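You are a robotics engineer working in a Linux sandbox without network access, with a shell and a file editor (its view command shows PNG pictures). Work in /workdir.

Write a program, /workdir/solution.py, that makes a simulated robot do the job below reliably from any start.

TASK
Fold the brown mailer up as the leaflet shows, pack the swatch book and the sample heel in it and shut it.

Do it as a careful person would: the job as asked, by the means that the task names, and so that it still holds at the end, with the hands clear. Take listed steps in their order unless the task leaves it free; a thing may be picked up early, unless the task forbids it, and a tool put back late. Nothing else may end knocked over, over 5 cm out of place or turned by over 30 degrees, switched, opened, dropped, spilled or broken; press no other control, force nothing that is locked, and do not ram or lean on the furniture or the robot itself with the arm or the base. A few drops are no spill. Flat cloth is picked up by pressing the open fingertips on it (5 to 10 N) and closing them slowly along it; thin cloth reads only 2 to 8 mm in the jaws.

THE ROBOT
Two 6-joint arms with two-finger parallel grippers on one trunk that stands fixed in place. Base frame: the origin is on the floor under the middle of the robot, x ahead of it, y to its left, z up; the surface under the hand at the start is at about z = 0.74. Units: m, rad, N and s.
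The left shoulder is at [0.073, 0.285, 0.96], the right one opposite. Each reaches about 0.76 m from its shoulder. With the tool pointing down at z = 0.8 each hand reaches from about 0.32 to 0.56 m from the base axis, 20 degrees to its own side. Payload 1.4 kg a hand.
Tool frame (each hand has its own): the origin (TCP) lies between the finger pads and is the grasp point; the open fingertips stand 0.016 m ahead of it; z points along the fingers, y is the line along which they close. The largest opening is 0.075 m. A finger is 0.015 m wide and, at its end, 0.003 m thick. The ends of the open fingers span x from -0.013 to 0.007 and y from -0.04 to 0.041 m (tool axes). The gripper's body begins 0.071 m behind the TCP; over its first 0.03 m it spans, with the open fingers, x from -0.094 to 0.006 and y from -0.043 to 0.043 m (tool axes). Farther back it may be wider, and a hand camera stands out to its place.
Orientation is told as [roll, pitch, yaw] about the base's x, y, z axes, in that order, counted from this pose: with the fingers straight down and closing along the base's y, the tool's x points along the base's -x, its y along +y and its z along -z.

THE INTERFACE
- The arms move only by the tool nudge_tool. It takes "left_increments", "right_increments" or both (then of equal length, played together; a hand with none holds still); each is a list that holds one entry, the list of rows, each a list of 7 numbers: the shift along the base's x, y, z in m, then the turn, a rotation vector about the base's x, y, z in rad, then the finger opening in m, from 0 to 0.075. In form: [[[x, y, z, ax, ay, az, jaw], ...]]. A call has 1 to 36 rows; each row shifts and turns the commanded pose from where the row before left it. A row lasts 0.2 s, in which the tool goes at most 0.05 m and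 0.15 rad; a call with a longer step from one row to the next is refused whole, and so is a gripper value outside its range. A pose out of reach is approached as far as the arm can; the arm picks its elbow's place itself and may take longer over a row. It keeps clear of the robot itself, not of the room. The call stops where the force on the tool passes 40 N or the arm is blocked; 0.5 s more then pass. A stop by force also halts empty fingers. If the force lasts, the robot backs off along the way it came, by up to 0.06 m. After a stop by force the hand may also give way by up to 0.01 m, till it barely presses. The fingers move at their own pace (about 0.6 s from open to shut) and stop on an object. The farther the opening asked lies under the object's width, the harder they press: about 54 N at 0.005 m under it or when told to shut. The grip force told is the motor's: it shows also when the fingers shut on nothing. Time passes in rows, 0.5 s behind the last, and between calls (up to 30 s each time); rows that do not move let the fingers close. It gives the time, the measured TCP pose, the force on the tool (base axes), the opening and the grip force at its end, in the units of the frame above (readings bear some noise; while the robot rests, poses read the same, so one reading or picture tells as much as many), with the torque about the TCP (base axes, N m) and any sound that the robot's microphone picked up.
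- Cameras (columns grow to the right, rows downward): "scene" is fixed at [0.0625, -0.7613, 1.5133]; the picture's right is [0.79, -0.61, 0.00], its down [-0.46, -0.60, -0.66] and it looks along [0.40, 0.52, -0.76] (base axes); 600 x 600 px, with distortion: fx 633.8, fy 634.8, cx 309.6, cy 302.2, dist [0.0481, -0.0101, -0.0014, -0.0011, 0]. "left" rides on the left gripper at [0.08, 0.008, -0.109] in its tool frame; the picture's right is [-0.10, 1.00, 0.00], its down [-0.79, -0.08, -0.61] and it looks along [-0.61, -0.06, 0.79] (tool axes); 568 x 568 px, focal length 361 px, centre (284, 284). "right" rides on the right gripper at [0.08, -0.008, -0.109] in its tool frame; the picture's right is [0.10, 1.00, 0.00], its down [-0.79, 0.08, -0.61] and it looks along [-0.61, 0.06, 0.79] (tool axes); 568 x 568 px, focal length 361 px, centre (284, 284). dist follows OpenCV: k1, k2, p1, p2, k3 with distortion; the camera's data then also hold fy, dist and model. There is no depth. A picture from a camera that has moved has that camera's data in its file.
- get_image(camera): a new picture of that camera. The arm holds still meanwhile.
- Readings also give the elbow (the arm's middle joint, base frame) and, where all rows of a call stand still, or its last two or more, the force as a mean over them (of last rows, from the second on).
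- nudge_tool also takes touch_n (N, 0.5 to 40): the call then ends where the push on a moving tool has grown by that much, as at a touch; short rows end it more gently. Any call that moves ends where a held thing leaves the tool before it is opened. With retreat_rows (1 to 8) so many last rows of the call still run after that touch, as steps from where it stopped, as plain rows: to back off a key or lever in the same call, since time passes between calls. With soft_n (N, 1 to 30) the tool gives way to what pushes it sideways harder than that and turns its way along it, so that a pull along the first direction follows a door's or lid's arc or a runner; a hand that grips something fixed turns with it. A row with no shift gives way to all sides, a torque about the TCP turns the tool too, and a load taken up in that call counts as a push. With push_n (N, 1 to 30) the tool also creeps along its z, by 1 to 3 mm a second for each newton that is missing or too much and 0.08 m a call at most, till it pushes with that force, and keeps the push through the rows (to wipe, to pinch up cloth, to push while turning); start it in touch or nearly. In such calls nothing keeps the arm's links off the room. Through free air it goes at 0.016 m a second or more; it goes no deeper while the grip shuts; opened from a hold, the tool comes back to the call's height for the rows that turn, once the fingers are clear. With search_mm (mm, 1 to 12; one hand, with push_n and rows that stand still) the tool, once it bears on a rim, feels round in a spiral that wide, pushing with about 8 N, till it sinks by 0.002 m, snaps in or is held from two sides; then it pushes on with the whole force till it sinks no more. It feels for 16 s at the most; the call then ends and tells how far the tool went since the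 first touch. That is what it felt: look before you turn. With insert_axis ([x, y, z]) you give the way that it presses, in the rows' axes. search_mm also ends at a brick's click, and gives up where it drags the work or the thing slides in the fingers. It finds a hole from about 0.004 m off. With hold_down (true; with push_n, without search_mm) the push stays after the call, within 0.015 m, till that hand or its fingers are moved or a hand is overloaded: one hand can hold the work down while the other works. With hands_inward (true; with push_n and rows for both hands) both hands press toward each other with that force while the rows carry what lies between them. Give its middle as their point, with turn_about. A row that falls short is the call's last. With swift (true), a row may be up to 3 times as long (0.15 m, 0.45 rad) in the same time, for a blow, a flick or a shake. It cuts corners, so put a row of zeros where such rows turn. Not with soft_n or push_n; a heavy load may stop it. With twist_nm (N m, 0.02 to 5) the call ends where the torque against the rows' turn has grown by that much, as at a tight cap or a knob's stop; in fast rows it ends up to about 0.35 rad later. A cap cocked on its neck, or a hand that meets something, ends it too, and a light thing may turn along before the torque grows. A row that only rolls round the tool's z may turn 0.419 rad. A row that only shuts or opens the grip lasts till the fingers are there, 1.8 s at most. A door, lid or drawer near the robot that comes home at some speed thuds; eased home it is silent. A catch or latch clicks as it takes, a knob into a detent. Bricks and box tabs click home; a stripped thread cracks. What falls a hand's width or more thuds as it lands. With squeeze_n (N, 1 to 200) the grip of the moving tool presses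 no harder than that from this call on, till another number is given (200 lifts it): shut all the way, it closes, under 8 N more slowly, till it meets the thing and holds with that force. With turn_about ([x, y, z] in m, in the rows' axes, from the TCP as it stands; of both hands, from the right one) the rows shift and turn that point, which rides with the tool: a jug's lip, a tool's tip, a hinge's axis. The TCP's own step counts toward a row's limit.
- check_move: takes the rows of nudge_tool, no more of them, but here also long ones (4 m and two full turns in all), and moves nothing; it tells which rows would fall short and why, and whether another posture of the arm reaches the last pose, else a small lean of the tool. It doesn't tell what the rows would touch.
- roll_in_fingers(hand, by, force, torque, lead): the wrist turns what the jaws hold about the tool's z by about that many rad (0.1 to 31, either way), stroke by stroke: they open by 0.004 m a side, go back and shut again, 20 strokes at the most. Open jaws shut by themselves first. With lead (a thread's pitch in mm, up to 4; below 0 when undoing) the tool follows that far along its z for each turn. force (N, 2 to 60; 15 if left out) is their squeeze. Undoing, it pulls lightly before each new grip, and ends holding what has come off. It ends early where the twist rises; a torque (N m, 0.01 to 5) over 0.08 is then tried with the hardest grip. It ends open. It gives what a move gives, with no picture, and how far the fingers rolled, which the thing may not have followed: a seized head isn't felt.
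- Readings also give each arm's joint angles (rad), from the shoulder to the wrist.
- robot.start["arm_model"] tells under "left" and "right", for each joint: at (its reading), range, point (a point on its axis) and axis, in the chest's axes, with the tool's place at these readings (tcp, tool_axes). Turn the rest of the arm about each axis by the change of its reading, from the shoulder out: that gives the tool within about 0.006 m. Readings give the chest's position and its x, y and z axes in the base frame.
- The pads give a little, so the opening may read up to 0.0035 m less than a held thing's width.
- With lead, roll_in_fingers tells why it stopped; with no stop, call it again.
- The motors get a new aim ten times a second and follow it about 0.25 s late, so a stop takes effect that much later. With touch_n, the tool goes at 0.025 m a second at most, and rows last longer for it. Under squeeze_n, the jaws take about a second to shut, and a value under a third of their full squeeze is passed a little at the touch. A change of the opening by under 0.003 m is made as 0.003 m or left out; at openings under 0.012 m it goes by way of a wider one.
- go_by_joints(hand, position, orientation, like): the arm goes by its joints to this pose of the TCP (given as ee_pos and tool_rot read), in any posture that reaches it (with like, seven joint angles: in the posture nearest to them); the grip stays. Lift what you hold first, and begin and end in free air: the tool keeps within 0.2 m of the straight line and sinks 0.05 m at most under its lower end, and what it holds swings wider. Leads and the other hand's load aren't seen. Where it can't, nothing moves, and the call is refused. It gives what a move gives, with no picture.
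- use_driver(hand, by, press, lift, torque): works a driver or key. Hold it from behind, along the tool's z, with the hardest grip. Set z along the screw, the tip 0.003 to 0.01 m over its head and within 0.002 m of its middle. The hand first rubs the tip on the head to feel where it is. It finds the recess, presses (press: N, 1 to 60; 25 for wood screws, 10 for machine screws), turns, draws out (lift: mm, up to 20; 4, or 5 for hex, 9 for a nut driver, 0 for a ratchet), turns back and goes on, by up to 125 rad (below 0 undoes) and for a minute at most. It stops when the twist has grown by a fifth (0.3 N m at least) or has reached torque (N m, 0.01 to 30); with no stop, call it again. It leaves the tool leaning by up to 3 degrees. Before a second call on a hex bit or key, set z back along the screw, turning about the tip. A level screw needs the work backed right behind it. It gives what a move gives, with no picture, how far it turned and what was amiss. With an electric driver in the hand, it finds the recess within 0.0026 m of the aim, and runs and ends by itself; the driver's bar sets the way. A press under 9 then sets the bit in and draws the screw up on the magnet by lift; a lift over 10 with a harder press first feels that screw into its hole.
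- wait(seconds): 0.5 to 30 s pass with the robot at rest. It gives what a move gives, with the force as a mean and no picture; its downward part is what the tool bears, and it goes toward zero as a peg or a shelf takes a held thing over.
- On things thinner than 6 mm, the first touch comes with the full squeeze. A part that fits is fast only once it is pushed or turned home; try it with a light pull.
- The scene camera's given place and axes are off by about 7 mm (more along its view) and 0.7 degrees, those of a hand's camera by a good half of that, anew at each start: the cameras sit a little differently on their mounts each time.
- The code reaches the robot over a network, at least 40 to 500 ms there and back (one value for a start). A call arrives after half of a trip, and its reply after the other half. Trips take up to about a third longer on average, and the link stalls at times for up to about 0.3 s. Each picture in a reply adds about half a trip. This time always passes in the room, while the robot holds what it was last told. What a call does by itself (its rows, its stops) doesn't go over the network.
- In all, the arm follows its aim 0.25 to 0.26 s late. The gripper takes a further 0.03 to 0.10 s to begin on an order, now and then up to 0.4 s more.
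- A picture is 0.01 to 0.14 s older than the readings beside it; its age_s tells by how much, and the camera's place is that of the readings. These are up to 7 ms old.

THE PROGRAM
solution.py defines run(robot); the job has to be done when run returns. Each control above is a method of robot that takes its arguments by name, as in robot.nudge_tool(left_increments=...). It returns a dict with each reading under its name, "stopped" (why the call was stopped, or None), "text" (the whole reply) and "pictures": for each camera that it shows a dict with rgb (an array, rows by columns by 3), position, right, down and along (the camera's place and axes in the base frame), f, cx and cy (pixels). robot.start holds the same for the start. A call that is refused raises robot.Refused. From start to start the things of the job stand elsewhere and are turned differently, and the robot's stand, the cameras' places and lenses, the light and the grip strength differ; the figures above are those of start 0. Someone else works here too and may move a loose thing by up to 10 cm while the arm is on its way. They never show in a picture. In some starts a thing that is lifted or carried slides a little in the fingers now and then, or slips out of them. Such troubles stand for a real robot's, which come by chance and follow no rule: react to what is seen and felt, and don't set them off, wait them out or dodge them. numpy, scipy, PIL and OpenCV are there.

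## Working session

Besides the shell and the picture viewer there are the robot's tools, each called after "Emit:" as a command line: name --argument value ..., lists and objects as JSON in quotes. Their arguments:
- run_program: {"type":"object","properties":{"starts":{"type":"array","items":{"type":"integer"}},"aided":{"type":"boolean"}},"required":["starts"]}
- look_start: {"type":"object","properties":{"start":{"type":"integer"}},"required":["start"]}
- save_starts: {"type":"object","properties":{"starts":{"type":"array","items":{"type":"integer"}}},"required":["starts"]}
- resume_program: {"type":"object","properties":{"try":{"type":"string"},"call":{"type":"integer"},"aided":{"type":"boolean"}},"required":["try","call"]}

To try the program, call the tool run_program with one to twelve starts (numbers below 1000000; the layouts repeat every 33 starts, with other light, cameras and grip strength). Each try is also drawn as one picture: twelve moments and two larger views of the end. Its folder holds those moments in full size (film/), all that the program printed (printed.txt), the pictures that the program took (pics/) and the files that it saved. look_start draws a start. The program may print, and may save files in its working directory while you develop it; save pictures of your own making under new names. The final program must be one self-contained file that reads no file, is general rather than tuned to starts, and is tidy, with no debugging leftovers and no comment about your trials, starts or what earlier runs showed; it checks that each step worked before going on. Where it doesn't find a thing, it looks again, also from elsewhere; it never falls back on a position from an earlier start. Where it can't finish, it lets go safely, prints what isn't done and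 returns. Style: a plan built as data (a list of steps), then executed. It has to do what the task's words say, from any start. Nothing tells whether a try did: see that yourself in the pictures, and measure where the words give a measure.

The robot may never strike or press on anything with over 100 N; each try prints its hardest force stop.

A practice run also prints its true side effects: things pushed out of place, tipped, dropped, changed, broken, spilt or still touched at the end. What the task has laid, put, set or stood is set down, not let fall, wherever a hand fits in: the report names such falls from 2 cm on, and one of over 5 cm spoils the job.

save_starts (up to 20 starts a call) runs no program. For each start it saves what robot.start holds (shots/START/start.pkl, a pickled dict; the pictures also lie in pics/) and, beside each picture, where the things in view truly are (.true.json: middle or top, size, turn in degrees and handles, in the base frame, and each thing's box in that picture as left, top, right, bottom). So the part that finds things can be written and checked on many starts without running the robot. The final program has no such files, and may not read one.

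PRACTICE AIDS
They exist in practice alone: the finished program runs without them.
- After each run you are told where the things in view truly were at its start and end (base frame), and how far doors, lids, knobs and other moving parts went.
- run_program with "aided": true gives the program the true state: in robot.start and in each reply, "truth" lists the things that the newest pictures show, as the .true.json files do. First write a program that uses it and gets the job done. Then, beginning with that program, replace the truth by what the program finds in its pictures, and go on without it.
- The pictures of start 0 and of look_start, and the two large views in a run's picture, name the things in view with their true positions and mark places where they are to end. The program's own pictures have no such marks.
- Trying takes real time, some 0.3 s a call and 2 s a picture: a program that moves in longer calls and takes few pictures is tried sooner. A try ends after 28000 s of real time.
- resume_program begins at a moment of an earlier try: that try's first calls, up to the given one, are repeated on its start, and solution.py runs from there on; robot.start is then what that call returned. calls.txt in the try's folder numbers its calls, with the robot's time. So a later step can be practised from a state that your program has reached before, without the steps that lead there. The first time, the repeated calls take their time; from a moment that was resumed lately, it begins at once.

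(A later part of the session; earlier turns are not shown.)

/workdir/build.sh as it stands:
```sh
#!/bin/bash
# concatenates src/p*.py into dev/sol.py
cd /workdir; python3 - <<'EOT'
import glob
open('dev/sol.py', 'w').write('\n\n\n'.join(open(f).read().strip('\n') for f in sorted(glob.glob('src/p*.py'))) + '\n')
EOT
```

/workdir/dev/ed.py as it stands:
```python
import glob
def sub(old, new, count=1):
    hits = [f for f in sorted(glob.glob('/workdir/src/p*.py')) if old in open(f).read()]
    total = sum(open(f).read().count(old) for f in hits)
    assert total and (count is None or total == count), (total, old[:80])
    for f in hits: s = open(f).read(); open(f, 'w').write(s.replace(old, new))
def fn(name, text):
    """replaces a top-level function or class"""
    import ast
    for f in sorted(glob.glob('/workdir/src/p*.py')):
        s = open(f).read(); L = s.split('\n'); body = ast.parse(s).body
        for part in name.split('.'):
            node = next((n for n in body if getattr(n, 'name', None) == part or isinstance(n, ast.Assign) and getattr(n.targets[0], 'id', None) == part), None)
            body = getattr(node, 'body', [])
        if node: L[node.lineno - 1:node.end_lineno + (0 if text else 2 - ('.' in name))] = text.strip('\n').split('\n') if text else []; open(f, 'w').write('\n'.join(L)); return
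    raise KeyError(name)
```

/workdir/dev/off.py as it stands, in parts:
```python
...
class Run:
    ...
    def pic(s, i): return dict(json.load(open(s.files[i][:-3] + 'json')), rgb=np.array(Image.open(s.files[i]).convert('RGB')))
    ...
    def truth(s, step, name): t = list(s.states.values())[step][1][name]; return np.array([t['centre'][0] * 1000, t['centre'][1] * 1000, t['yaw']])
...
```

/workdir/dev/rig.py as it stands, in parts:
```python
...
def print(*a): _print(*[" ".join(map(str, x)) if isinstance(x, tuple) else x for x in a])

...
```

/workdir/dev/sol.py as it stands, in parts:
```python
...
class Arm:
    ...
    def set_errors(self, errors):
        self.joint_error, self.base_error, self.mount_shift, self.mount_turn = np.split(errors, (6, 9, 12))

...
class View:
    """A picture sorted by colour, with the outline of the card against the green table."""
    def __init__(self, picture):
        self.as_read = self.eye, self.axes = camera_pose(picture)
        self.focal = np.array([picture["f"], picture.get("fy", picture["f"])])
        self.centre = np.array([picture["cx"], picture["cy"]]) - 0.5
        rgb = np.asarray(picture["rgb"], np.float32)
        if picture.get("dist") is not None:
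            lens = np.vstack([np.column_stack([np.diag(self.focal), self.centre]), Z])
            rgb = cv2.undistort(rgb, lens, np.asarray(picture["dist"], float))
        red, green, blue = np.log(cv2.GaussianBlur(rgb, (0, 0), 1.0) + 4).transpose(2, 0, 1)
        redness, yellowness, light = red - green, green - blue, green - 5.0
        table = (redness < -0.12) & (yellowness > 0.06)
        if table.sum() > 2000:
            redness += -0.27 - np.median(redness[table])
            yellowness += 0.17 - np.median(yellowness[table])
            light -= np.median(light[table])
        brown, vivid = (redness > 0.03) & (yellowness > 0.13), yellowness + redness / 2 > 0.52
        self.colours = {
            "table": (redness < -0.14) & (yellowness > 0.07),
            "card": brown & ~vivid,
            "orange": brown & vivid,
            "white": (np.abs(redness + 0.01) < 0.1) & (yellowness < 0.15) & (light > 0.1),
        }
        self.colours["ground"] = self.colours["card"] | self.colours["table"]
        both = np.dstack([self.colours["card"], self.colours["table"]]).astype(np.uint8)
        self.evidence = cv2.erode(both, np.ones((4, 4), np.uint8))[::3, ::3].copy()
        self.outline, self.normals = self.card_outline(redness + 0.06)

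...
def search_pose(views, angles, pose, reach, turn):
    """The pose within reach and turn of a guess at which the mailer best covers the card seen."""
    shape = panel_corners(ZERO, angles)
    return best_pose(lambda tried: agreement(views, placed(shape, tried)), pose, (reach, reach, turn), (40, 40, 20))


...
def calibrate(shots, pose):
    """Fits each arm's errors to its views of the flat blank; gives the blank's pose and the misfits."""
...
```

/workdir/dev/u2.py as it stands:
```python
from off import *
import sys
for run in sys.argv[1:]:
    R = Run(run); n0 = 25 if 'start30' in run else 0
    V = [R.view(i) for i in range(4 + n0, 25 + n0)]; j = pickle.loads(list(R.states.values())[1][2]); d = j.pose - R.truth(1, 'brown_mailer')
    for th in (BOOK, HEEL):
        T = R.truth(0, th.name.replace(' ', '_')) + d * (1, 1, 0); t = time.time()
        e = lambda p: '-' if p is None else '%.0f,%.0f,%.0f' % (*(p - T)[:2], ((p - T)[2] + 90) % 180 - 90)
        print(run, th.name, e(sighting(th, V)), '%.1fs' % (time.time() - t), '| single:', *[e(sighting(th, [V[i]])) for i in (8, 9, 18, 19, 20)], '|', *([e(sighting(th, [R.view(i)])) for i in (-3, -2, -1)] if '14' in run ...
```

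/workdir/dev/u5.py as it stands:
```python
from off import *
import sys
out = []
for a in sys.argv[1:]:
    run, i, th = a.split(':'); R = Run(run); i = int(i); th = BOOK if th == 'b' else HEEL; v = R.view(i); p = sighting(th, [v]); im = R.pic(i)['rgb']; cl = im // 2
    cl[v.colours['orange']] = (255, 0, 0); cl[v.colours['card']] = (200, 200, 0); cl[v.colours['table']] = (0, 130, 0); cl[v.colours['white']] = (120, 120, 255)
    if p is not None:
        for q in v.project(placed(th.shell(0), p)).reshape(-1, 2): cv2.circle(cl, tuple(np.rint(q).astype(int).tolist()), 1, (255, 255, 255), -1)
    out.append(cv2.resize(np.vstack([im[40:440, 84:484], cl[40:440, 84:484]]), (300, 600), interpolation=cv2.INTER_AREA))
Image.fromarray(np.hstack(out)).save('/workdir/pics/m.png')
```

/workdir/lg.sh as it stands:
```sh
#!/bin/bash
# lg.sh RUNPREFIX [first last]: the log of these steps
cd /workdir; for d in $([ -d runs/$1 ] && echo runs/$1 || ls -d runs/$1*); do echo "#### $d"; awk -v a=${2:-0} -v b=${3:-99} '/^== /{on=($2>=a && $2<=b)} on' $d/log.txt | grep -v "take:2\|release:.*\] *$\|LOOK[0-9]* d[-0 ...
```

View /workdir/pics/m.png

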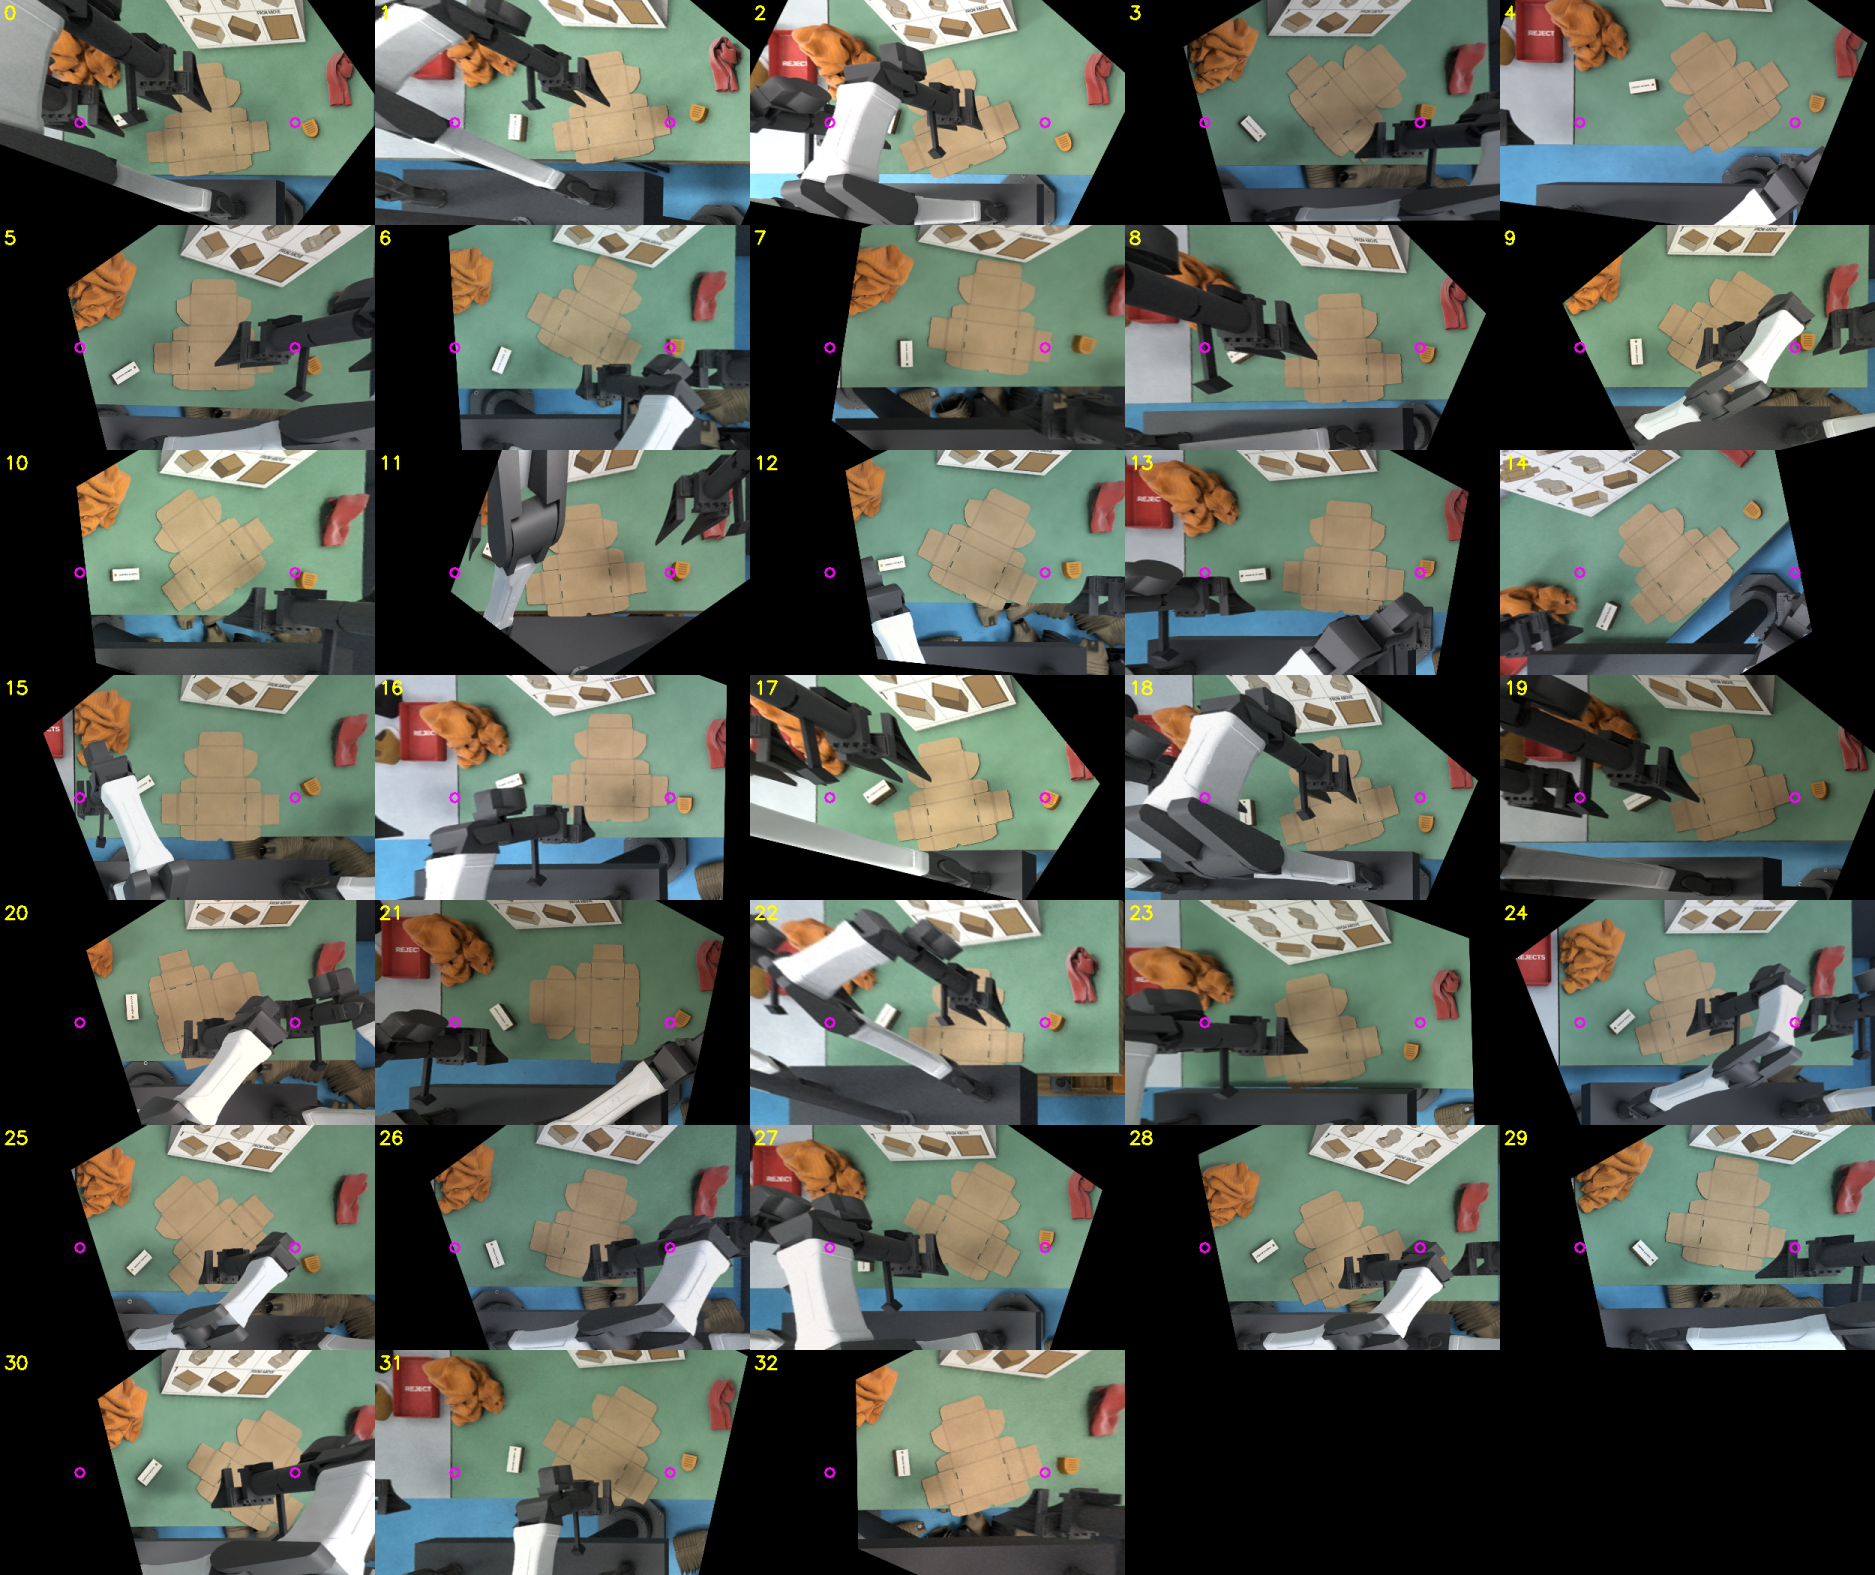

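```bash
cd /workdir && ./lg.sh 093_start14 1 2 | cut -c1-170 | head -50; cd dev; python3 - <<'EOT'
from ed import *
sub('''"white": (np.abs(redness + 0.01) < 0.1) & (yellowness < 0.15) & (light > 0.1),''', '''"white": (np.abs(redness) < 0.08) & (np.abs(redness + yellowness - 0.08) < 0.095) & (light > -0.1),''')
EOT
cd ..; ./build.sh; cd dev; python3 u5.py 093_start30:51:b 093_start30:156:b 093_start14:-3:h 093_start14:-1:h; python3 u2.py 093_start30
```

```text
#### runs/093_start14
== 1 set the swatch book aside (#51, 86 s)
  STOP None short by 0.018 m and 0.07 rad; no clear posture reaches the last pose from here; it does with the tool turned by [-0.07, 0.244, -0.035] rad about the base axe
 #56 pick_up:9 l[69,314,53 e2,-4,1 g75.0] 
 #58 pick_up:14 l[63,320,7 e-1,-2,0 g75.0] 
 #59 pick_up:15 l[64,321,7 e-1,-1,0 g43.4] 
 #60 pick_up:16 l[63,323,20 e-2,1,-2 g43.4] book=242,287,762,-24,0
 #61 set_aside:7 l[276,297,21 e0,2,-1 g43.4] book=423,401,764,20,1
 #62 set_aside:9 l[278,296,8 e2,1,1 g43.4] book=424,402,751,20,1
 #63 open_a_little:2 l[278,296,8 e3,1,1 g53.5] book=424,403,748,20,0
 #64 set_aside:10 l[281,293,93 e0,1,-3 g53.5] 
== 2 set the sample heel aside (#66, 112 s)
 #70 pick_up:9 r[-17,347,48 e2,-2,3 g75.0] 
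 #72 pick_up:14 r[-19,354,16 e1,-1,12 g74.9] 
 #73 pick_up:15 r[-10,356,16 e10,1,13] 
 #74 pick_up:16 r[-17,351,20 e3,-3,2] 
  TROUBLE the sample heel isn't in the fingers
 #83 pick_up:9 r[-25,350,47 e-1,-1,3 g75.0] 
 #85 pick_up:14 r[-22,353,17 e-2,-1,14 g74.9] 
 #86 pick_up:15 r[-16,364,17 e5,10,13] 
 #87 pick_up:16 r[-26,356,18 e-4,3,1] 
  TROUBLE the sample heel isn't in the fingers
 #96 pick_up:9 r[-22,351,50 e1,-2,5 g74.9] 
 #98 pick_up:14 r[-18,353,17 e2,-2,14 g74.8] 
 #99 pick_up:15 r[-9,355,16 e11,0,12] heel=652,-282,748,50,0
 #100 pick_up:16 r[-19,350,17 e2,-4,0] 
  TROUBLE the sample heel isn't in the fingers
FAILED 2 set the sample heel aside the sample heel isn't in the fingers
END #105 
093_start30 swatch book -5,2,-0 1.2s | single: -5,8,1 - - - -7,-0,1 |
093_start30 sample heel 9,-3,-86 1.3s | single: - - - 6,-5,5 7,5,73 |
```

View /workdir/pics/m.png

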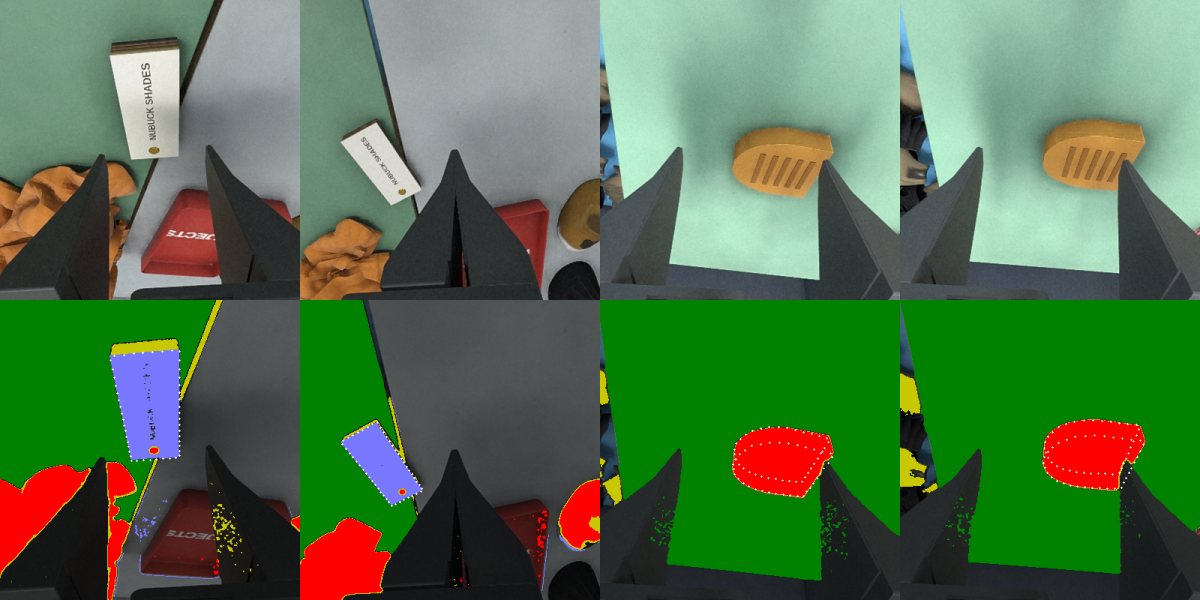

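```bash
cd /workdir && ./lg.sh 093_start1 22 23 | cut -c1-170 | head -40; grep -n "def wing" -A28 dev/j2.py | cut -c1-220; for s in 1 5 3 30 20; do grep -c . runs/093_start$s/log.txt; grep "^==" runs/093_start$s/log.txt | tail -1; done; cat runs/093_start3/printed.txt | head -20; ls runs/093_start3
```

```text
#### runs/093_start1
== 22 fold the tuck flap (#427, 858 s)
 #430 LOOK47 d-8,3,0 lbe=84(90) 
 #431 take:3 l[-67,57,44 e0,3,1 g55.4] 
 #432 take:4 l[-67,57,44 e1,3,1 g2.6] back=90 @483,-2,0 book=488,32,756,178,4 heel=479,-33,756,-1,4 TILT4
 #433 take:6 l[-67,56,44 e2,2,0 g2.6] book=486,31,751,178,0 heel=478,-33,751,-1,0
 #434 take:7 l[-70,59,39 e-1,5,-5 g2.6] 
 #436 LOOK48 d-8,2,0 lbe=84(90) 
 #438 fold_flap:8 r[66,66,209 e0,2,-2 g54.6] 
 #439 fold_flap:9 r[64,66,208 e0,2,-3 g2.2] lid=1
 #440 fold_flap:10 r[61,67,191 e-3,3,5 g2.2] back=87 lid=-6 flap=100
 #441 fold_flap:11 r[45,66,201 e-1,2,1 g2.2] back=89 lid=0 flap=59
 #442 fold_flap:12 r[44,67,199 e-2,3,-1 g30.1] flap=56
 #443 fold_flap:13 r[18,146,215 e1,-1,-2 g30.1] 
 #446 LOOK49 d-8,2,0 flap=63(56) lbe=84(90) 
== 23 fold the right lid wing (#446, 890 s)
 #448 LOOK50 d-8,3,0 flap=63(56) lbe=84(90) 
 #450 fold_wing:7 r[93,131,129 e0,2,4] 
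 #451 fold_wing:8 r[59,68,136 e20,9,12 r0,-5,2] front=91 back=91 rw=21 lid=8 @480,-3,0 book=485,31,754,178,2 heel=477,-33,754,-1,2 TILT2
 #452 wait 6  TILT2
 #453 fold_wing:10 r[1,184,166 e-1,-1,-3] front=89 rw=6 lid=4 @478,-5,-1 heel=474,-35,752,-3,0
 #456 LOOK51 d-8,4,0 flap=62(55) lbe=84(90) rw=6(6) 
 #458 LOOK52 d-8,4,0 flap=62(55) lbe=84(90) 
 #460 fold_wing:7 r[81,138,130 e0,2,5] 
 #461 fold_wing:8 r[58,65,137 e19,6,13 r0,-5,2] front=91 rw=20 lid=11 TILT2
 #462 wait 6  TILT2
 #463 fold_wing:10 r[-1,185,164 e-2,0,-4] front=89 rw=6 lid=6
 #466 LOOK53 d-8,3,1 lbe=84(90) rw=6(6) 
 #468 LOOK54 d-8,4,1 lbe=84(90) 
 #470 fold_wing:7 r[82,138,128 e1,2,4] 
 #471 fold_wing:8 r[56,66,136 e17,6,12 r0,-5,2] rw=19 lid=12 book=482,29,753,176,1
 #472 wait 6 
 #473 fold_wing:10 r[0,184,165 e-1,0,-4] rw=6 lid=6 @476,-5,-2
 #476 LOOK55 d-7,3,1 lbe=84(90) rw=6(6) 
FAILED 23 fold the right lid wing it didn't come out right
END #481 back=91 flap=55 front=89 lbe=90 lfe=90 li=89 lo=90 lt=90 lid=6 rbe=90 rfe=90 ri=88 ro=90 rt=91 rw=6
9:def wing_key(r, ph, f=0, off=5, l=42, z=124, back=0):
10-    a = cs(ph) * W + sn(ph) * np.array([-1, 0, 0]); n = -sn(ph) * W + cs(ph) * np.array([-1, 0, 0]); o = [np.interp(ph, WING[:, 0], WING[:, i]) for i in (1, 2, 3)]
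11-    return fing(r, np.array([65, 92, z]) + l * a - off * n - back * axes(*o)[0], o, f * n)
12-def straddle(r, lam, ph, fa=0, fb=0, oa=4, ob=4, out=0, a=25, b=30, s=28, w=52):
13-    (e, n), (e2, n2) = lidax(lam), lidax(lam + ph); d = axes(s, np.interp(lam, (0, 60), (0, 9)), 0)[0]
14-    A = HINGE + (124 - a) * e - oa * n; B = HINGE + 124 * e + b * e2 - ob * n2; dw = (B - A) @ d / -d[1] / 2
15-    A = A + (w - dw) * W - out * d; B = B + (w + dw) * W - out * d; x = np.cross(B - A, d); x = x * np.sign(x @ (n + n2))
16-    R = frame(r.M @ d, r.M @ x); c = r.W((A + B) / 2); jaw = min(0.075, np.linalg.norm(B - A) / 1000)
17-    return Key((*loadw(r.h, tcp(c, R), R, [(r.W(A), r.M @ (fa * n)), (r.W(B), r.M @ (fb * n2))]), jaw), (tcp(c, R), R, jaw))
18-def away(g, r): g.travel({r.h: [fing(r, (-40, 250, 170), (55, 25, 0))]}); park(g, r.h)
19-def flap(g, r, rep):
20-    h = r.h; g.travel({h: [flap_key(r, 0, jaw=0.05, out=70)]}); g.move({h: [flap_key(r, 0, jaw=0.05)]}, v=0.02); g.move({h: [flap_key(r, 0, jaw=0.015), flap_key(r, 0)]}, hold=3); rep('pinch'); print(h.gap)
21-    for A in ((15, 30, 45), (60, 75, 90)): g.move({h: [flap_key(r, p) for p in A]}, hold=2); rep(A[-1]); print(h.gap)
22-    g.move({h: [flap_key(r, 102, lam=-10)]}, hold=20); rep(102)
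23-    g.move({h: [flap_key(r, 80), flap_key(r, 58)]}, hold=1); g.move({h: [flap_key(r, 58, jaw=0.03)]}, hold=2); g.move({h: [flap_key(r, 58, jaw=0.03, out=60)]}, hold=1); rep('rel'); g.expect(flap=55)
24:def wing(g, r, rep, top=150):
25-    h = r.h; g.travel({h: [wing_key(r, 0, off=30, back=70)]}); g.move({h: [wing_key(r, 0, off=30)]}, v=0.02)
26-    for A in ((0, 15, 30, 45), (60, 80, 100), (125, top)): g.move({h: [wing_key(r, p, 3) for p in A]}, v=0.012, hold=1); rep(A[-1])
27-    wait(g, 6); rep('dwelt')
28-    g.move({h: [wing_key(r, 125), wing_key(r, 100), wing_key(r, 80, off=12), wing_key(r, 80, off=12, back=60)]}, v=0.02, hold=1); rep('rel'); g.expect(**{'wing' + h.name[0].upper(): 88})
29-def run(robot):
30-    g = Rig(robot); L, R = g.L, g.R; g.expect(front=90, back=90, fear=88, bear=88, outer=90, top=90, inner=90)
31-    T = grip(g, L, 90, (0.467, 0)); g.pic('left'); g.pic('scene'); r = Side(g, R); rep = reporter(g, r); rep('held')
32-    flap(g, r, rep); g.travel({R: [flap_key(r, 40, jaw=0.01, out=120)]}); wing(g, r, rep); away(g, r); ungrip(g, T, 90); park(g, L); g.pic('left')
33-    T = grip(g, R, 90, (0.467, 0)); g.pic('right'); r = Side(g, L); rep = reporter(g, r); wing(g, r, rep); away(g, r); ungrip(g, T, 90); park(g, R); g.pic('right'); g.pic('left'); rep('end')
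305
== 23 fold the right lid wing (#446, 890 s)
316
== 24 fold the left lid wing (#454, 922 s)
290
== 23 fold the right lid wing (#432, 855 s)
308
== 23 fold the right lid wing (#511, 994 s)
231
== 20 pack the sample heel (#351, 696 s)
FAILED 23 fold the right lid wing it didn't come out right
END #467 back=91 flap=56 front=89 lbe=90 lfe=90 li=89 lo=90 lt=90 lid=7 rbe=90 rfe=90 ri=89 ro=90 rt=90 rw=5
calls.txt
film
film.png
log.txt
looks.pkl
pics
printed.txt
solution.py
state.pkl
```

```bash
cd /workdir && ./lg.sh 093_start3 3 19 | cut -c1-150
```

```text
#### runs/093_start3
== 3 slide the blank within reach of both hands (#65, 112 s)
 #67 slide:11 l[-77,87,4 e-3,-1,1] r[72,90,2 e-2,2,-1] 
 #68 slide:12 l[-234,32,2 e3,2,-1] r[-36,73,4 e-4,-3,1] @398,-18,-33
 #69 slide:13 l[-237,30,91 e-1,0,-2] r[-33,78,89 e0,2,-4] 
 #75 slide:11 l[-60,97,3 e0,-1,0] r[59,100,4 e-1,1,1] 
 #76 slide:12 l[-85,89,2 e-1,-4,-1] r[42,98,4 e-2,-1,1] @386,-12,-30
 #77 slide:13 l[-86,92,90 e-1,-1,-3] r[44,99,90 e1,1,-3] 
== 4 pry the right lid wing up (#81, 144 s)
 #86 take:3 l[165,32,-6 e-10,2,-9] Fl-2,0,26=25 
 #90 pry_up:11 r[198,166,-2 e0,-2,-2] 
 #91 pry_up:12 r[197,144,-1 e-1,-5,-1] l[164,28,-6 e-11,-1,-9] Fl-2,6,25=25 
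 #92 pry_up:14 r[197,142,12 e-1,-3,-6] rw=13
 #93 pry_up:14 r[197,140,20 e-1,-2,-6] rw=23
 #94 pry_up:14 r[204,83,35 e6,-55,2 r-9,-2,-1] Fl-5,7,26=27 rw=7
 #95 pry_up:14 r[207,76,38 e9,-58,1 r-11,-3,0] 
 #96 pry_up:17 r[198,168,63 e0,-1,-5] l[164,32,-6 e-10,2,-9] Fl-3,0,25=25 
 #99 LOOK5 d6,0,0 rw=8(7) 
 #103 pry_up:11 r[199,166,-1 e1,-2,-1] 
 #104 pry_up:12 r[198,147,-1 e0,-2,-1] l[166,27,-3 e-10,-1,-6] Fl-2,6,26=26 
 #105 pry_up:14 r[198,142,16 e0,-3,-3] rw=25
 #106 pry_up:14 r[198,136,27 e0,-6,1] rw=40
 #107 pry_up:14 r[198,122,39 e0,-15,6] rw=60
 #108 pry_up:17 r[199,170,62 e1,1,-6] l[166,30,-4 e-9,1,-7] Fl-1,0,25=25 rw=29
 #111 LOOK7 d6,0,0 rw=29(29) 
== 5 break the front wall's crease (#111, 202 s)
 #117 take:3 l[-87,34,4 e-2,4,1] 
 #121 reach_under_wing:3 r[204,133,1 e1,3,-2] 
 #122 break_front_crease:7 r[209,90,56 e6,2,4] ro=2 front=8 rw=31 back=5 lid=3 lo=2 @386,-10,-28 TILT8
 #123 break_front_crease:8 r[53,91,248 e7,3,-1] front=59 back=9 lid=6 @359,5,-29 TILT60
 #124 break_front_crease:9 r[208,189,39 e4,-1,-4] front=13 rw=29 back=-0 @386,-10,-28 TILT13
 #125 release:1 l[-86,70,89 e-3,0,-3] front=21 lid=0
 #130 LOOK10 d6,0,0 front=20(21) 
== 6 break the back wall's crease (#130, 246 s)
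 #135 take:3 l[-4,66,3 e-4,4,0] 
 #139 reach_under_wing:3 r[205,135,1 e2,5,-2] 
 #140 break_back_crease:2 r[211,87,46 e14,7,0] rw=40 back=13 lid=8 @394,-11,-25
 #141 break_back_crease:4 r[94,89,131 e18,9,-10 r1,0,3] rw=31 back=76 lid=6 lw=-4 @389,-8,-28
 #142 break_back_crease:5 r[187,190,72 e4,0,-2] back=32 lid=0 lw=-1
 #145 LOOK13 d7,-1,0 back=31(32) 
== 7 turn the mailer square to the robot (#145, 278 s)
 #149 slide:11 l[-32,112,3 e-5,1,0] r[31,112,4 e3,0,1] ro=-0 lo=-0
 #150 slide:12 l[-87,92,2 e-7,-1,-1] r[81,73,4 e1,1,1] back=30 @395,1,-6
 #151 slide:13 l[-83,93,92 e-3,0,-1] r[82,72,87 e2,0,-6] 
== 8 fold the front wall up (#155, 299 s)
 #160 take:3 l[10,23,-1 e-5,8,-4] 
 #164 fold_front:5 r[-141,50,7 e2,2,-1] 
 #165 fold_front:6 r[-35,50,34 e0,2,2] rfe=-4 front=137 lfe=-4
 #166 fold_front:8 r[-100,100,97 e5,0,-3] rfe=-1 front=74 lfe=-1
 #169 LOOK17 d7,0,0 front=74(74) 
== 9 fold the back wall up (#169, 324 s)
 #175 take:3 l[18,205,1 e-2,5,-2] 
 #180 fold_back:7 r[9,56,40 e-20,4,8 r0,6,1] rbe=-16 back=145 lid=2 lbe=-16
 #181 fold_back:9 r[6,56,36 e-23,4,4 r0,7,1] front=72 rbe=-34 rw=25 back=150 lbe=-34
 #182 fold_back:9 r[3,56,31 e-25,4,0 r1,7,0] Fl0,-1,28=28 front=68 rbe=-53 rw=19 back=155 lid=-1 lbe=-53
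 #183 fold_back:9 r[2,56,28 e-27,4,-3 r1,7,0] front=64 rbe=-66 rw=14 back=158 lid=-3 lbe=-66
 #184 fold_back:10 r[100,200,137 e1,0,0] Fl-1,2,26=25 rbe=-35 rw=23 back=96 lbe=-35
 #185 watch:4 lid=0
 #187 LOOK20 d6,-1,0 back=96(96) lbe=-33(-35) rbe=-33(-35) rw=29(23) 
== 10 turn the right front ear in (#187, 382 s)
 #192 take:3 l[-74,56,21 e-1,2,2 g54.6] 
 #193 take:4 l[-72,55,22 e0,1,2 g2.0] @399,0,-7
 #194 take:6 l[-61,48,24 e0,1,2 g2.0] front=84 back=94 @408,-1,-1
 #195 take:7 l[-64,52,21 e-4,5,-1 g2.0] 
 #199 fold_ear:9 r[-85,138,17 e2,1,0] rfe=2
 #200 fold_ear:14 r[-45,71,20 e-5,0,0] rfe=152 back=85
 #201 wait 6 
 #202 fold_ear:16 r[-44,176,83 e0,1,-4] rfe=90
 #205 LOOK23 d6,-1,0 rfe=88(90) 
== 11 turn the right back ear in (#205, 419 s)
 #209 fold_ear:13 r[71,134,12 e-9,0,-5] rbe=3
 #210 fold_ear:14 r[47,70,25 e6,-1,5] rbe=156 back=81
 #211 wait 6 
 #212 fold_ear:16 r[-8,175,74 e4,1,-1] Fl0,1,22=22 rbe=92
 #215 LOOK25 d7,-1,0 rbe=89(92) 
== 12 turn the left front ear in (#215, 447 s)
 #217 release:2 l[-69,55,24 e0,0,2 g55.0] front=75
 #223 take:3 r[-65,56,23 e1,2,2 g55.0] 
 #224 take:4 r[-61,54,24 e5,0,3 g2.0] front=84 @413,-2,-1
 #225 take:6 r[-60,54,24 e5,0,3 g2.0] 
 #226 take:7 r[-64,58,20 e1,4,-1 g2.0] 
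 #229 fold_ear:8 Fr0,0,22=22 
 #230 fold_ear:9 l[-87,138,20 e0,1,4] 
 #231 fold_ear:14 l[-48,69,21 e-7,-2,1] lfe=159
 #232 wait 6 
 #233 fold_ear:16 l[-43,177,86 e-1,1,-2] lfe=94
 #236 LOOK28 d3,-1,-1 lfe=89(94) 
== 13 turn the left back ear in (#236, 488 s)
 #239 fold_ear:12 @414,0,0
 #240 fold_ear:13 l[70,132,13 e-10,-2,-4] back=86 lbe=8
 #241 fold_ear:14 l[45,70,28 e4,-1,7] back=77 lbe=146
 #242 wait 6 
 #243 fold_ear:16 l[-8,176,76 e2,0,1] lbe=86
 #246 LOOK30 d3,-1,-1 lbe=88(86) 
== 14 pry the left inner wall up (#246, 516 s)
 #248 release:2 r[-67,55,22 e3,2,1 g55.0] front=75
 #253 take:3 r[-65,56,22 e1,2,0 g55.0] 
 #254 take:4 r[-63,55,22 e3,1,0 g2.0] front=84 @416,-1,-1
 #255 take:6 r[-21,54,21 e-5,1,-1 g2.0] front=88 back=79 @454,2,0
 #256 take:7 r[-23,55,18 e-7,3,-3 g2.0] 
 #260 pry_up:11 l[-13,257,0 e-1,0,0] 
 #261 pry_up:12 l[-12,234,0 e0,-3,0] 
 #262 pry_up:14 l[-12,231,20 e0,-3,0] lt=9 li=9
 #263 pry_up:14 l[-12,227,30 e0,-2,0] lt=14 li=14
 #264 pry_up:14 l[-12,225,35 e0,1,-3] li=17
 #265 pry_up:14 l[-12,220,42 e0,0,-1] lt=16 li=25
 #266 pry_up:14 l[-11,213,48 e1,0,0] li=34
 #267 pry_up:17 l[-14,257,69 e-2,0,-2] lt=2 li=12
 #270 LOOK33 d3,-1,0 lt=-5(2) li=19(12) 
== 15 set the back wall upright (#270, 556 s)
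 #272 LOOK34 d3,-2,0 lt=-5(2) li=18(12) 
 #274 right_back_wall:6 l[105,90,94 e2,10,0] back=81 lw=1 @457,1,-1
 #275 right_back_wall:7 l[66,84,102 e1,4,1] front=91 back=92 lid=3 TILT2
 #276 right_back_wall:8 l[88,200,102 e0,0,3] front=88
 #277 watch:4 lid=1
 #279 LOOK35 d2,-1,0 back=92(92) lt=-5(2) li=18(12) 
== 16 roll the left side wall over (#279, 572 s)
 #281 LOOK36 d2,-1,0 lt=-4(2) li=18(12) 
 #283 roll:24 l[-17,215,15 e-2,4,1] lo=3 lt=6 li=16
 #284 roll:25 l[-25,98,92 e-5,-1,0 g40.2] back=90 lo=90 lt=7 lbe=90
 #285 roll:27 l[-16,104,75 e-1,-5,10 g37.4] lt=10 li=21
 #286 roll:27 l[-18,101,68 e-3,-2,4 g34.7] lt=17 li=29
 #287 roll:27 l[-18,101,60 e-3,2,-2 g30.0] lt=36 li=31
 #288 roll:27 l[-19,104,48 e-4,7,-12 g27.7] lfe=89 lo=88 lt=98 li=27
 #289 roll:27 l[-17,105,49 e-2,10,-6 g25.4] li=32
 #290 roll:27 l[-16,99,52 e-1,6,0 g25.0] 
 #291 roll:29 l[36,85,16 e0,1,4 g42.5] li=50 @459,0,-2
 #292 roll:30 l[36,98,16 e0,-1,4 g16.8] lt=75 li=97
 #293 roll:32 l[36,101,17 e0,1,5 g8.6] lo=90 li=107
 #294 roll:33 l[33,103,13 e-3,3,1 g8.6] 
  HEARD click, click
 #295 roll:34 l[33,102,12 e-3,2,0 g12.5] Fl-2,0,23=23 lt=90 li=89
 #296 roll:37 l[-31,93,93 e-1,2,-2 g30.4] 
 #300 LOOK37 d3,-4,-1 lo=90(90) lt=88(90) li=92(89) 
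== 17 pry the right inner wall up (#300, 619 s)
 #301 release:1 r[-63,52,21 e-1,0,0 g2.0] @460,2,0
 #308 take:3 l[-69,57,23 e-4,3,1 g55.0] 
 #309 take:4 l[-68,56,23 e-2,2,1 g2.0]  TILT4
 #310 take:6 l[-67,56,23 e-2,2,1 g2.0] @459,0,-1
 #311 take:7 l[-68,59,20 e-4,5,-1 g2.0] 
 #315 pry_up:11 r[-10,255,-1 e2,-2,-1] 
 #316 pry_up:12 r[-11,230,-1 e1,-7,-1] Fl-1,6,22=23 
 #317 pry_up:14 r[-10,227,18 e2,-7,-3] rt=9 ri=9
 #318 pry_up:14 r[-10,224,27 e2,-4,-3] rt=12 ri=12
 #319 pry_up:14 r[-10,220,34 e2,-4,-3] rt=16 ri=17
 #320 pry_up:14 r[-10,215,41 e2,-4,-2] ri=25
 #321 pry_up:14 r[-10,213,44 e2,-1,-4] ri=29
 #322 pry_up:14 r[-10,208,48 e2,-1,-3] ri=35
 #323 pry_up:17 r[-10,257,67 e2,0,-3] Fl0,2,23=23 rt=4 ri=14
 #326 LOOK40 d5,-2,0 rt=-1(4) ri=21(14) 
== 18 bend the right lid wing back (#326, 663 s)
 #328 LOOK41 d5,-1,0 rt=-2(4) ri=21(14) 
 #330 bend_wing_back:8 r[103,111,120 e1,-5,4] rw=-40 back=85 lid=-7 @461,1,1
 #331 bend_wing_back:9 r[14,167,162 e4,-1,0] rw=-10 back=88
 #332 watch:4 lid=-1
 #334 LOOK42 d6,-2,0 rt=-1(4) ri=21(14) rw=-9(-10) 
== 19 roll the right side wall over (#334, 680 s)
 #336 LOOK43 d5,-2,0 rt=-1(4) ri=21(14) 
 #338 roll:24 r[-13,212,14 e2,1,0] rt=6 ri=16 ro=3
 #339 roll:25 r[-21,95,92 e-1,-3,0 g40.2] ro=90
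 #340 roll:27 r[-13,102,75 e2,-7,10 g37.4] rt=10 ri=22
 #341 roll:27 r[-14,98,68 e1,-5,4 g34.7] rt=17 ri=30
 #342 roll:27 r[-14,98,63 e1,-1,1 g30.0] rt=27 ri=33
 #343 roll:27 r[-15,102,50 e0,5,-10 g28.1] l[-68,60,20 e-4,4,-2 g2.0] rt=91 ri=31 ro=87
 #344 roll:27 r[-13,103,51 e2,7,-5 g25.7] l[-69,62,18 e-5,7,-3 g2.0] rt=99 rbe=89
 #345 roll:27 r[-12,96,53 e3,3,1 g25.4] l[-69,62,19 e-4,6,-3 g2.0] ri=33
 #346 roll:29 r[37,83,17 e1,-1,5 g42.9] Fl-2,-1,23=23 ri=50
 #347 roll:30 r[38,96,18 e2,-3,6 g14.4] rt=71 ri=103 ro=90 @463,2,2
 #348 roll:32 r[38,98,19 e2,-2,7 g8.6] ri=109 front=90
 #349 roll:33 r[34,98,14 e-2,-2,2 g8.6] 
  HEARD click, click
 #350 roll:34 r[35,97,13 e-1,-2,1 g12.5] rt=90 ri=90
 #351 roll:37 r[-27,89,94 e3,-2,-1 g30.4] 
 #355 LOOK44 d6,-1,1 rbe=96(90) ro=90(90) rt=88(90) ri=92(89) 
```

```bash
cd /workdir && ./lg.sh 093_start5 15 16 | cut -c1-150; ./lg.sh 093_start20 20 20 | cut -c1-150 | head -20; for s in 1 5 3 30 20; do echo S$s; grep -h "TROUBLE\|STOP" runs/093_start$s/log.txt | cut -c1-130; done
```

```text
#### runs/093_start5
== 15 set the back wall upright (#250, 525 s)
 #252 LOOK31 d-13,0,0 lfe=89(95) lt=-6(3) li=19(11) rfe=88(96) 
 #253 right_back_wall:5 Fr-1,1,22=22 
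 #254 right_back_wall:6 l[103,88,95 e-1,8,2] back=83 lw=2 @469,1,-1
 #255 right_back_wall:7 l[66,79,103 e0,-1,2] front=92 back=92 lw=3 lid=4 TILT3
 #256 right_back_wall:8 l[85,196,100 e-3,-4,1] front=88 lw=1
 #257 watch:4 lid=1
 #259 LOOK32 d-13,0,0 back=92(92) lfe=89(95) lt=-6(3) li=18(11) rfe=88(96) 
== 16 roll the left side wall over (#259, 543 s)
 #261 LOOK33 d-13,0,0 lfe=89(95) lt=-5(3) li=18(11) rfe=88(96) 
 #263 roll:24 l[-17,212,14 e-2,0,-1] lt=6 lo=4 li=14
 #264 roll:25 l[1,133,82 e21,35,-9 g39.6 r4,0,8] Fr-1,3,24=23 lo=61 li=12 @480,-21,-6
  TROUBLE something holds a hand back
 #266 let_go:8 l[-2,142,76 e-3,9,-6 g59.8] lt=4 lo=63 li=10 lbe=89
 #267 let_go:8 l[-41,175,115 e-1,-3,-1 g59.8] lo=32 li=12
 #270 let_go:8 r[-58,71,22 e3,0,5 g2.2] @478,-19,-4
 #271 let_go:8 r[-58,71,22 e3,0,5 g22.1] front=79
 #272 let_go:8 r[-68,103,75 e-1,-1,-3 g22.1] front=74
 #277 LOOK34 d-14,-14,0 front=89(74) lfe=89(95) lo=21(31) li=23(12) rfe=88(96) rt=-5(0) 
 #281 LOOK35 d-13,0,-1 front=89(74) lfe=89(95) lt=-2(4) li=18(12) rfe=88(96) rbe=93(87) 
 #285 LOOK36 d-13,0,-1 front=89(74) lfe=89(95) lt=-2(4) li=17(12) rfe=88(96) rbe=94(87) 
 #286 take:3 r[-67,55,23 e-1,1,2 g55.3] 
 #287 take:4 r[-67,55,23 e-1,1,2 g2.2] lbe=87 front=84 back=90
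 #288 take:6 r[-61,42,24 e2,2,2 g2.2] front=86 @480,-3,-1
 #289 take:7 r[-65,44,19 e-2,4,-3 g2.2] 
 #291 LOOK37 d-12,-1,0 lfe=89(95) lt=-2(4) rfe=88(96) rbe=94(87) 
 #293 roll:24 l[-19,210,17 e-4,-2,3] 
 #294 roll:25 l[-26,98,86 e-6,-1,-5 g39.6] lt=9 lo=90 li=16 lbe=90
 #295 roll:27 l[-17,103,74 e-2,-6,9 g36.7] li=19
 #296 roll:27 l[-18,100,68 e-3,-3,4 g34.1] lt=18 li=26
 #297 roll:27 l[-18,100,59 e-3,1,-3 g29.8] lt=40 lbe=92
 #298 roll:27 l[-18,101,50 e-3,4,-10 g27.6] lt=90 li=23 lbe=90
 #299 roll:27 l[-18,103,54 e-3,8,-2 g25.2] lfe=97
 #300 roll:27 l[-14,97,56 e1,4,4 g24.8] lfe=95 lt=92 li=25
 #301 roll:29 l[33,85,15 e-3,1,3 g43.2] lfe=92 lt=99 li=49
 #302 roll:30 l[33,97,17 e-3,-2,5 g14.3] lt=70 li=104
  STOP stopped in row 1 (left hand): the held thing left the tool
 #304 roll:32 l[37,100,17 e1,0,5 g8.5] Fr-1,0,24=23 lfe=90 lt=73 li=108 back=88
 #305 roll:33 l[34,99,12 e-2,-1,0 g8.5] 
  HEARD click, click
 #306 roll:34 l[34,100,10 e-2,0,-2 g12.6] Fl-2,1,22=22 lt=90 li=89
 #307 roll:37 l[-28,90,92 e2,-1,-3 g29.6] 
 #311 LOOK38 d-13,-1,0 lo=89(90) lt=88(90) li=92(89) rfe=88(96) rbe=94(87) 
#### runs/093_start20
== 20 pack the sample heel (#351, 696 s)
 #361 pick_up:9 l[177,521,46 e-2,3,4 g74.9] 
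  TROUBLE the sample heel is nowhere to be seen
 #381 pick_up:9 l[179,518,50 e0,0,8 g74.9] 
  TROUBLE the sample heel is nowhere to be seen
 #401 pick_up:9 l[178,520,47 e-1,2,5 g74.9] 
  TROUBLE the sample heel is nowhere to be seen
FAILED 20 pack the sample heel the sample heel is nowhere to be seen
END #415 back=89 front=90 lbe=90 lfe=90 li=90 lo=90 lt=89 rbe=90 rfe=90 ri=88 ro=90 rt=91 rw=-6
S1
  STOP stopped in row 9 (right hand): the force on the tool passed its limit at 40 N (the readings are from after the stop); the c
  TROUBLE stopped in row 9 (right hand): the force on the tool passed its limit at 40 N (the readings are from after the stop); th
  STOP stopped in row 5 (right hand): the held thing left the tool; the commanded pose is now the measured one
  STOP stopped in row 12 (left hand): the force on the tool passed its limit at 40 N (the readings are from after the stop); the c
S5
  TROUBLE something holds a hand back
  STOP stopped in row 1 (left hand): the held thing left the tool; the commanded pose is now the measured one
  STOP stopped in row 1 (right hand): the held thing left the tool; the commanded pose is now the measured one
S3
S30
  TROUBLE the views of the blank don't agree
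  TROUBLE something holds a hand back
S20
  TROUBLE the sample heel is nowhere to be seen
  TROUBLE the sample heel is nowhere to be seen
  TROUBLE the sample heel is nowhere to be seen
```

```bash
cd /workdir && grep -B4 -A3 "holds a hand" runs/093_start30/log.txt | cut -c1-170; ./lg.sh 093_start30 0 0; grep -B3 -A3 "row 12 (left" runs/093_start1/log.txt | cut -c1-170; cd dev; python3 - <<'EOT'
from off import *
R = Run('093_start30')
for n0 in (0, 25):
    job = R.job; L, Rr = job.arms.values()
    for a in (L, Rr): a.set_errors(np.zeros(15))
    V = [View(R.pic(i)) for i in range(n0, n0 + 25)]
    pose = search_pose(V[:4], {}, np.array([400.0, -60, 0]), 240, 180)
    shots = {L: V[4:12], Rr: V[14:22]}
    p2 = search_pose(sum(shots.values(), [])[::3], {}, pose, 120, 40)
    p, m = calibrate(shots, p2); print(pose, p2, p, R.truth(1, 'brown_mailer'), m.ravel())
EOT
```

```text
 #327 LOOK35 d-10,5,1 back=82(82) li=20(15) 
 #329 LOOK36 d-9,5,1  
 #331 right_back_wall:6 l[108,106,84 e9,26,-11 g0.0] front=91 back=77 lw=-1 @480,-10,-7 TILT3
 #332 right_back_wall:7 l[73,105,83 e7,25,-19 g0.0 r3,0,3] back=92 lw=6 TILT4
  TROUBLE something holds a hand back
 #333 let_go:8 l[73,109,78 e0,4,-5 g0.0] lw=3
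 #334 let_go:8 l[73,109,78 e0,4,-5 g0.0] 
 #335 let_go:8 l[59,160,115 e-2,-1,-8 g0.0] front=89 back=85 lw=1 @478,-9,-5
#### runs/093_start30
== 0 find the mailer, the swatch book and the sample heel (#0, 0 s)
 #1 stand_aside:2 @359,-229,-32 book=412,152,748,141,0 heel=351,-558,748,10,0
  TROUBLE the views of the blank don't agree
 #355 roll_side_wall:32 r[38,98,21 e2,-2,9 g8.8] ri=112 ro=90
 #356 roll_side_wall:33 r[34,99,15 e-2,-1,3 g8.6] Fr-7,2,22=22 
 #357 roll_side_wall:34 r[34,97,15 e-2,-2,3 g12.5] ri=108
  STOP stopped in row 12 (left hand): the force on the tool passed its limit at 40 N (the readings are from after the stop); the commanded pose is now the measured one
 #359 roll_side_wall:32 r[39,98,20 e3,-2,8 g8.4] ri=112
 #360 roll_side_wall:33 r[31,100,11 e-5,0,-1 g8.4] Fr-4,0,26=26 
 #361 roll_side_wall:34 r[32,99,11 e-4,0,-1 g12.5] Fl-2,-1,22=22 ri=108
[ 355.  -235.   -28.8] [ 352.5 -242.5  -27.5] [ 354.2 -227.8  -30.8] [ 359. -229. -122.] [36.6  2.2  2.1  2.4  5.8  5.4  4.8 85.7  6.3  2.9  2.5  7.5  5.5  4.5  8.2  3.6]
[ 355. -230.  -30.] [ 352.5 -242.5  -27.5] [ 354.4 -228.4  -30.7] [ 359. -229. -122.] [42.1  3.   2.2 43.5  4.1  3.7  4.3  1.3  6.8  3.9  2.2  7.6  5.4  4.   9.6  3. ]
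```

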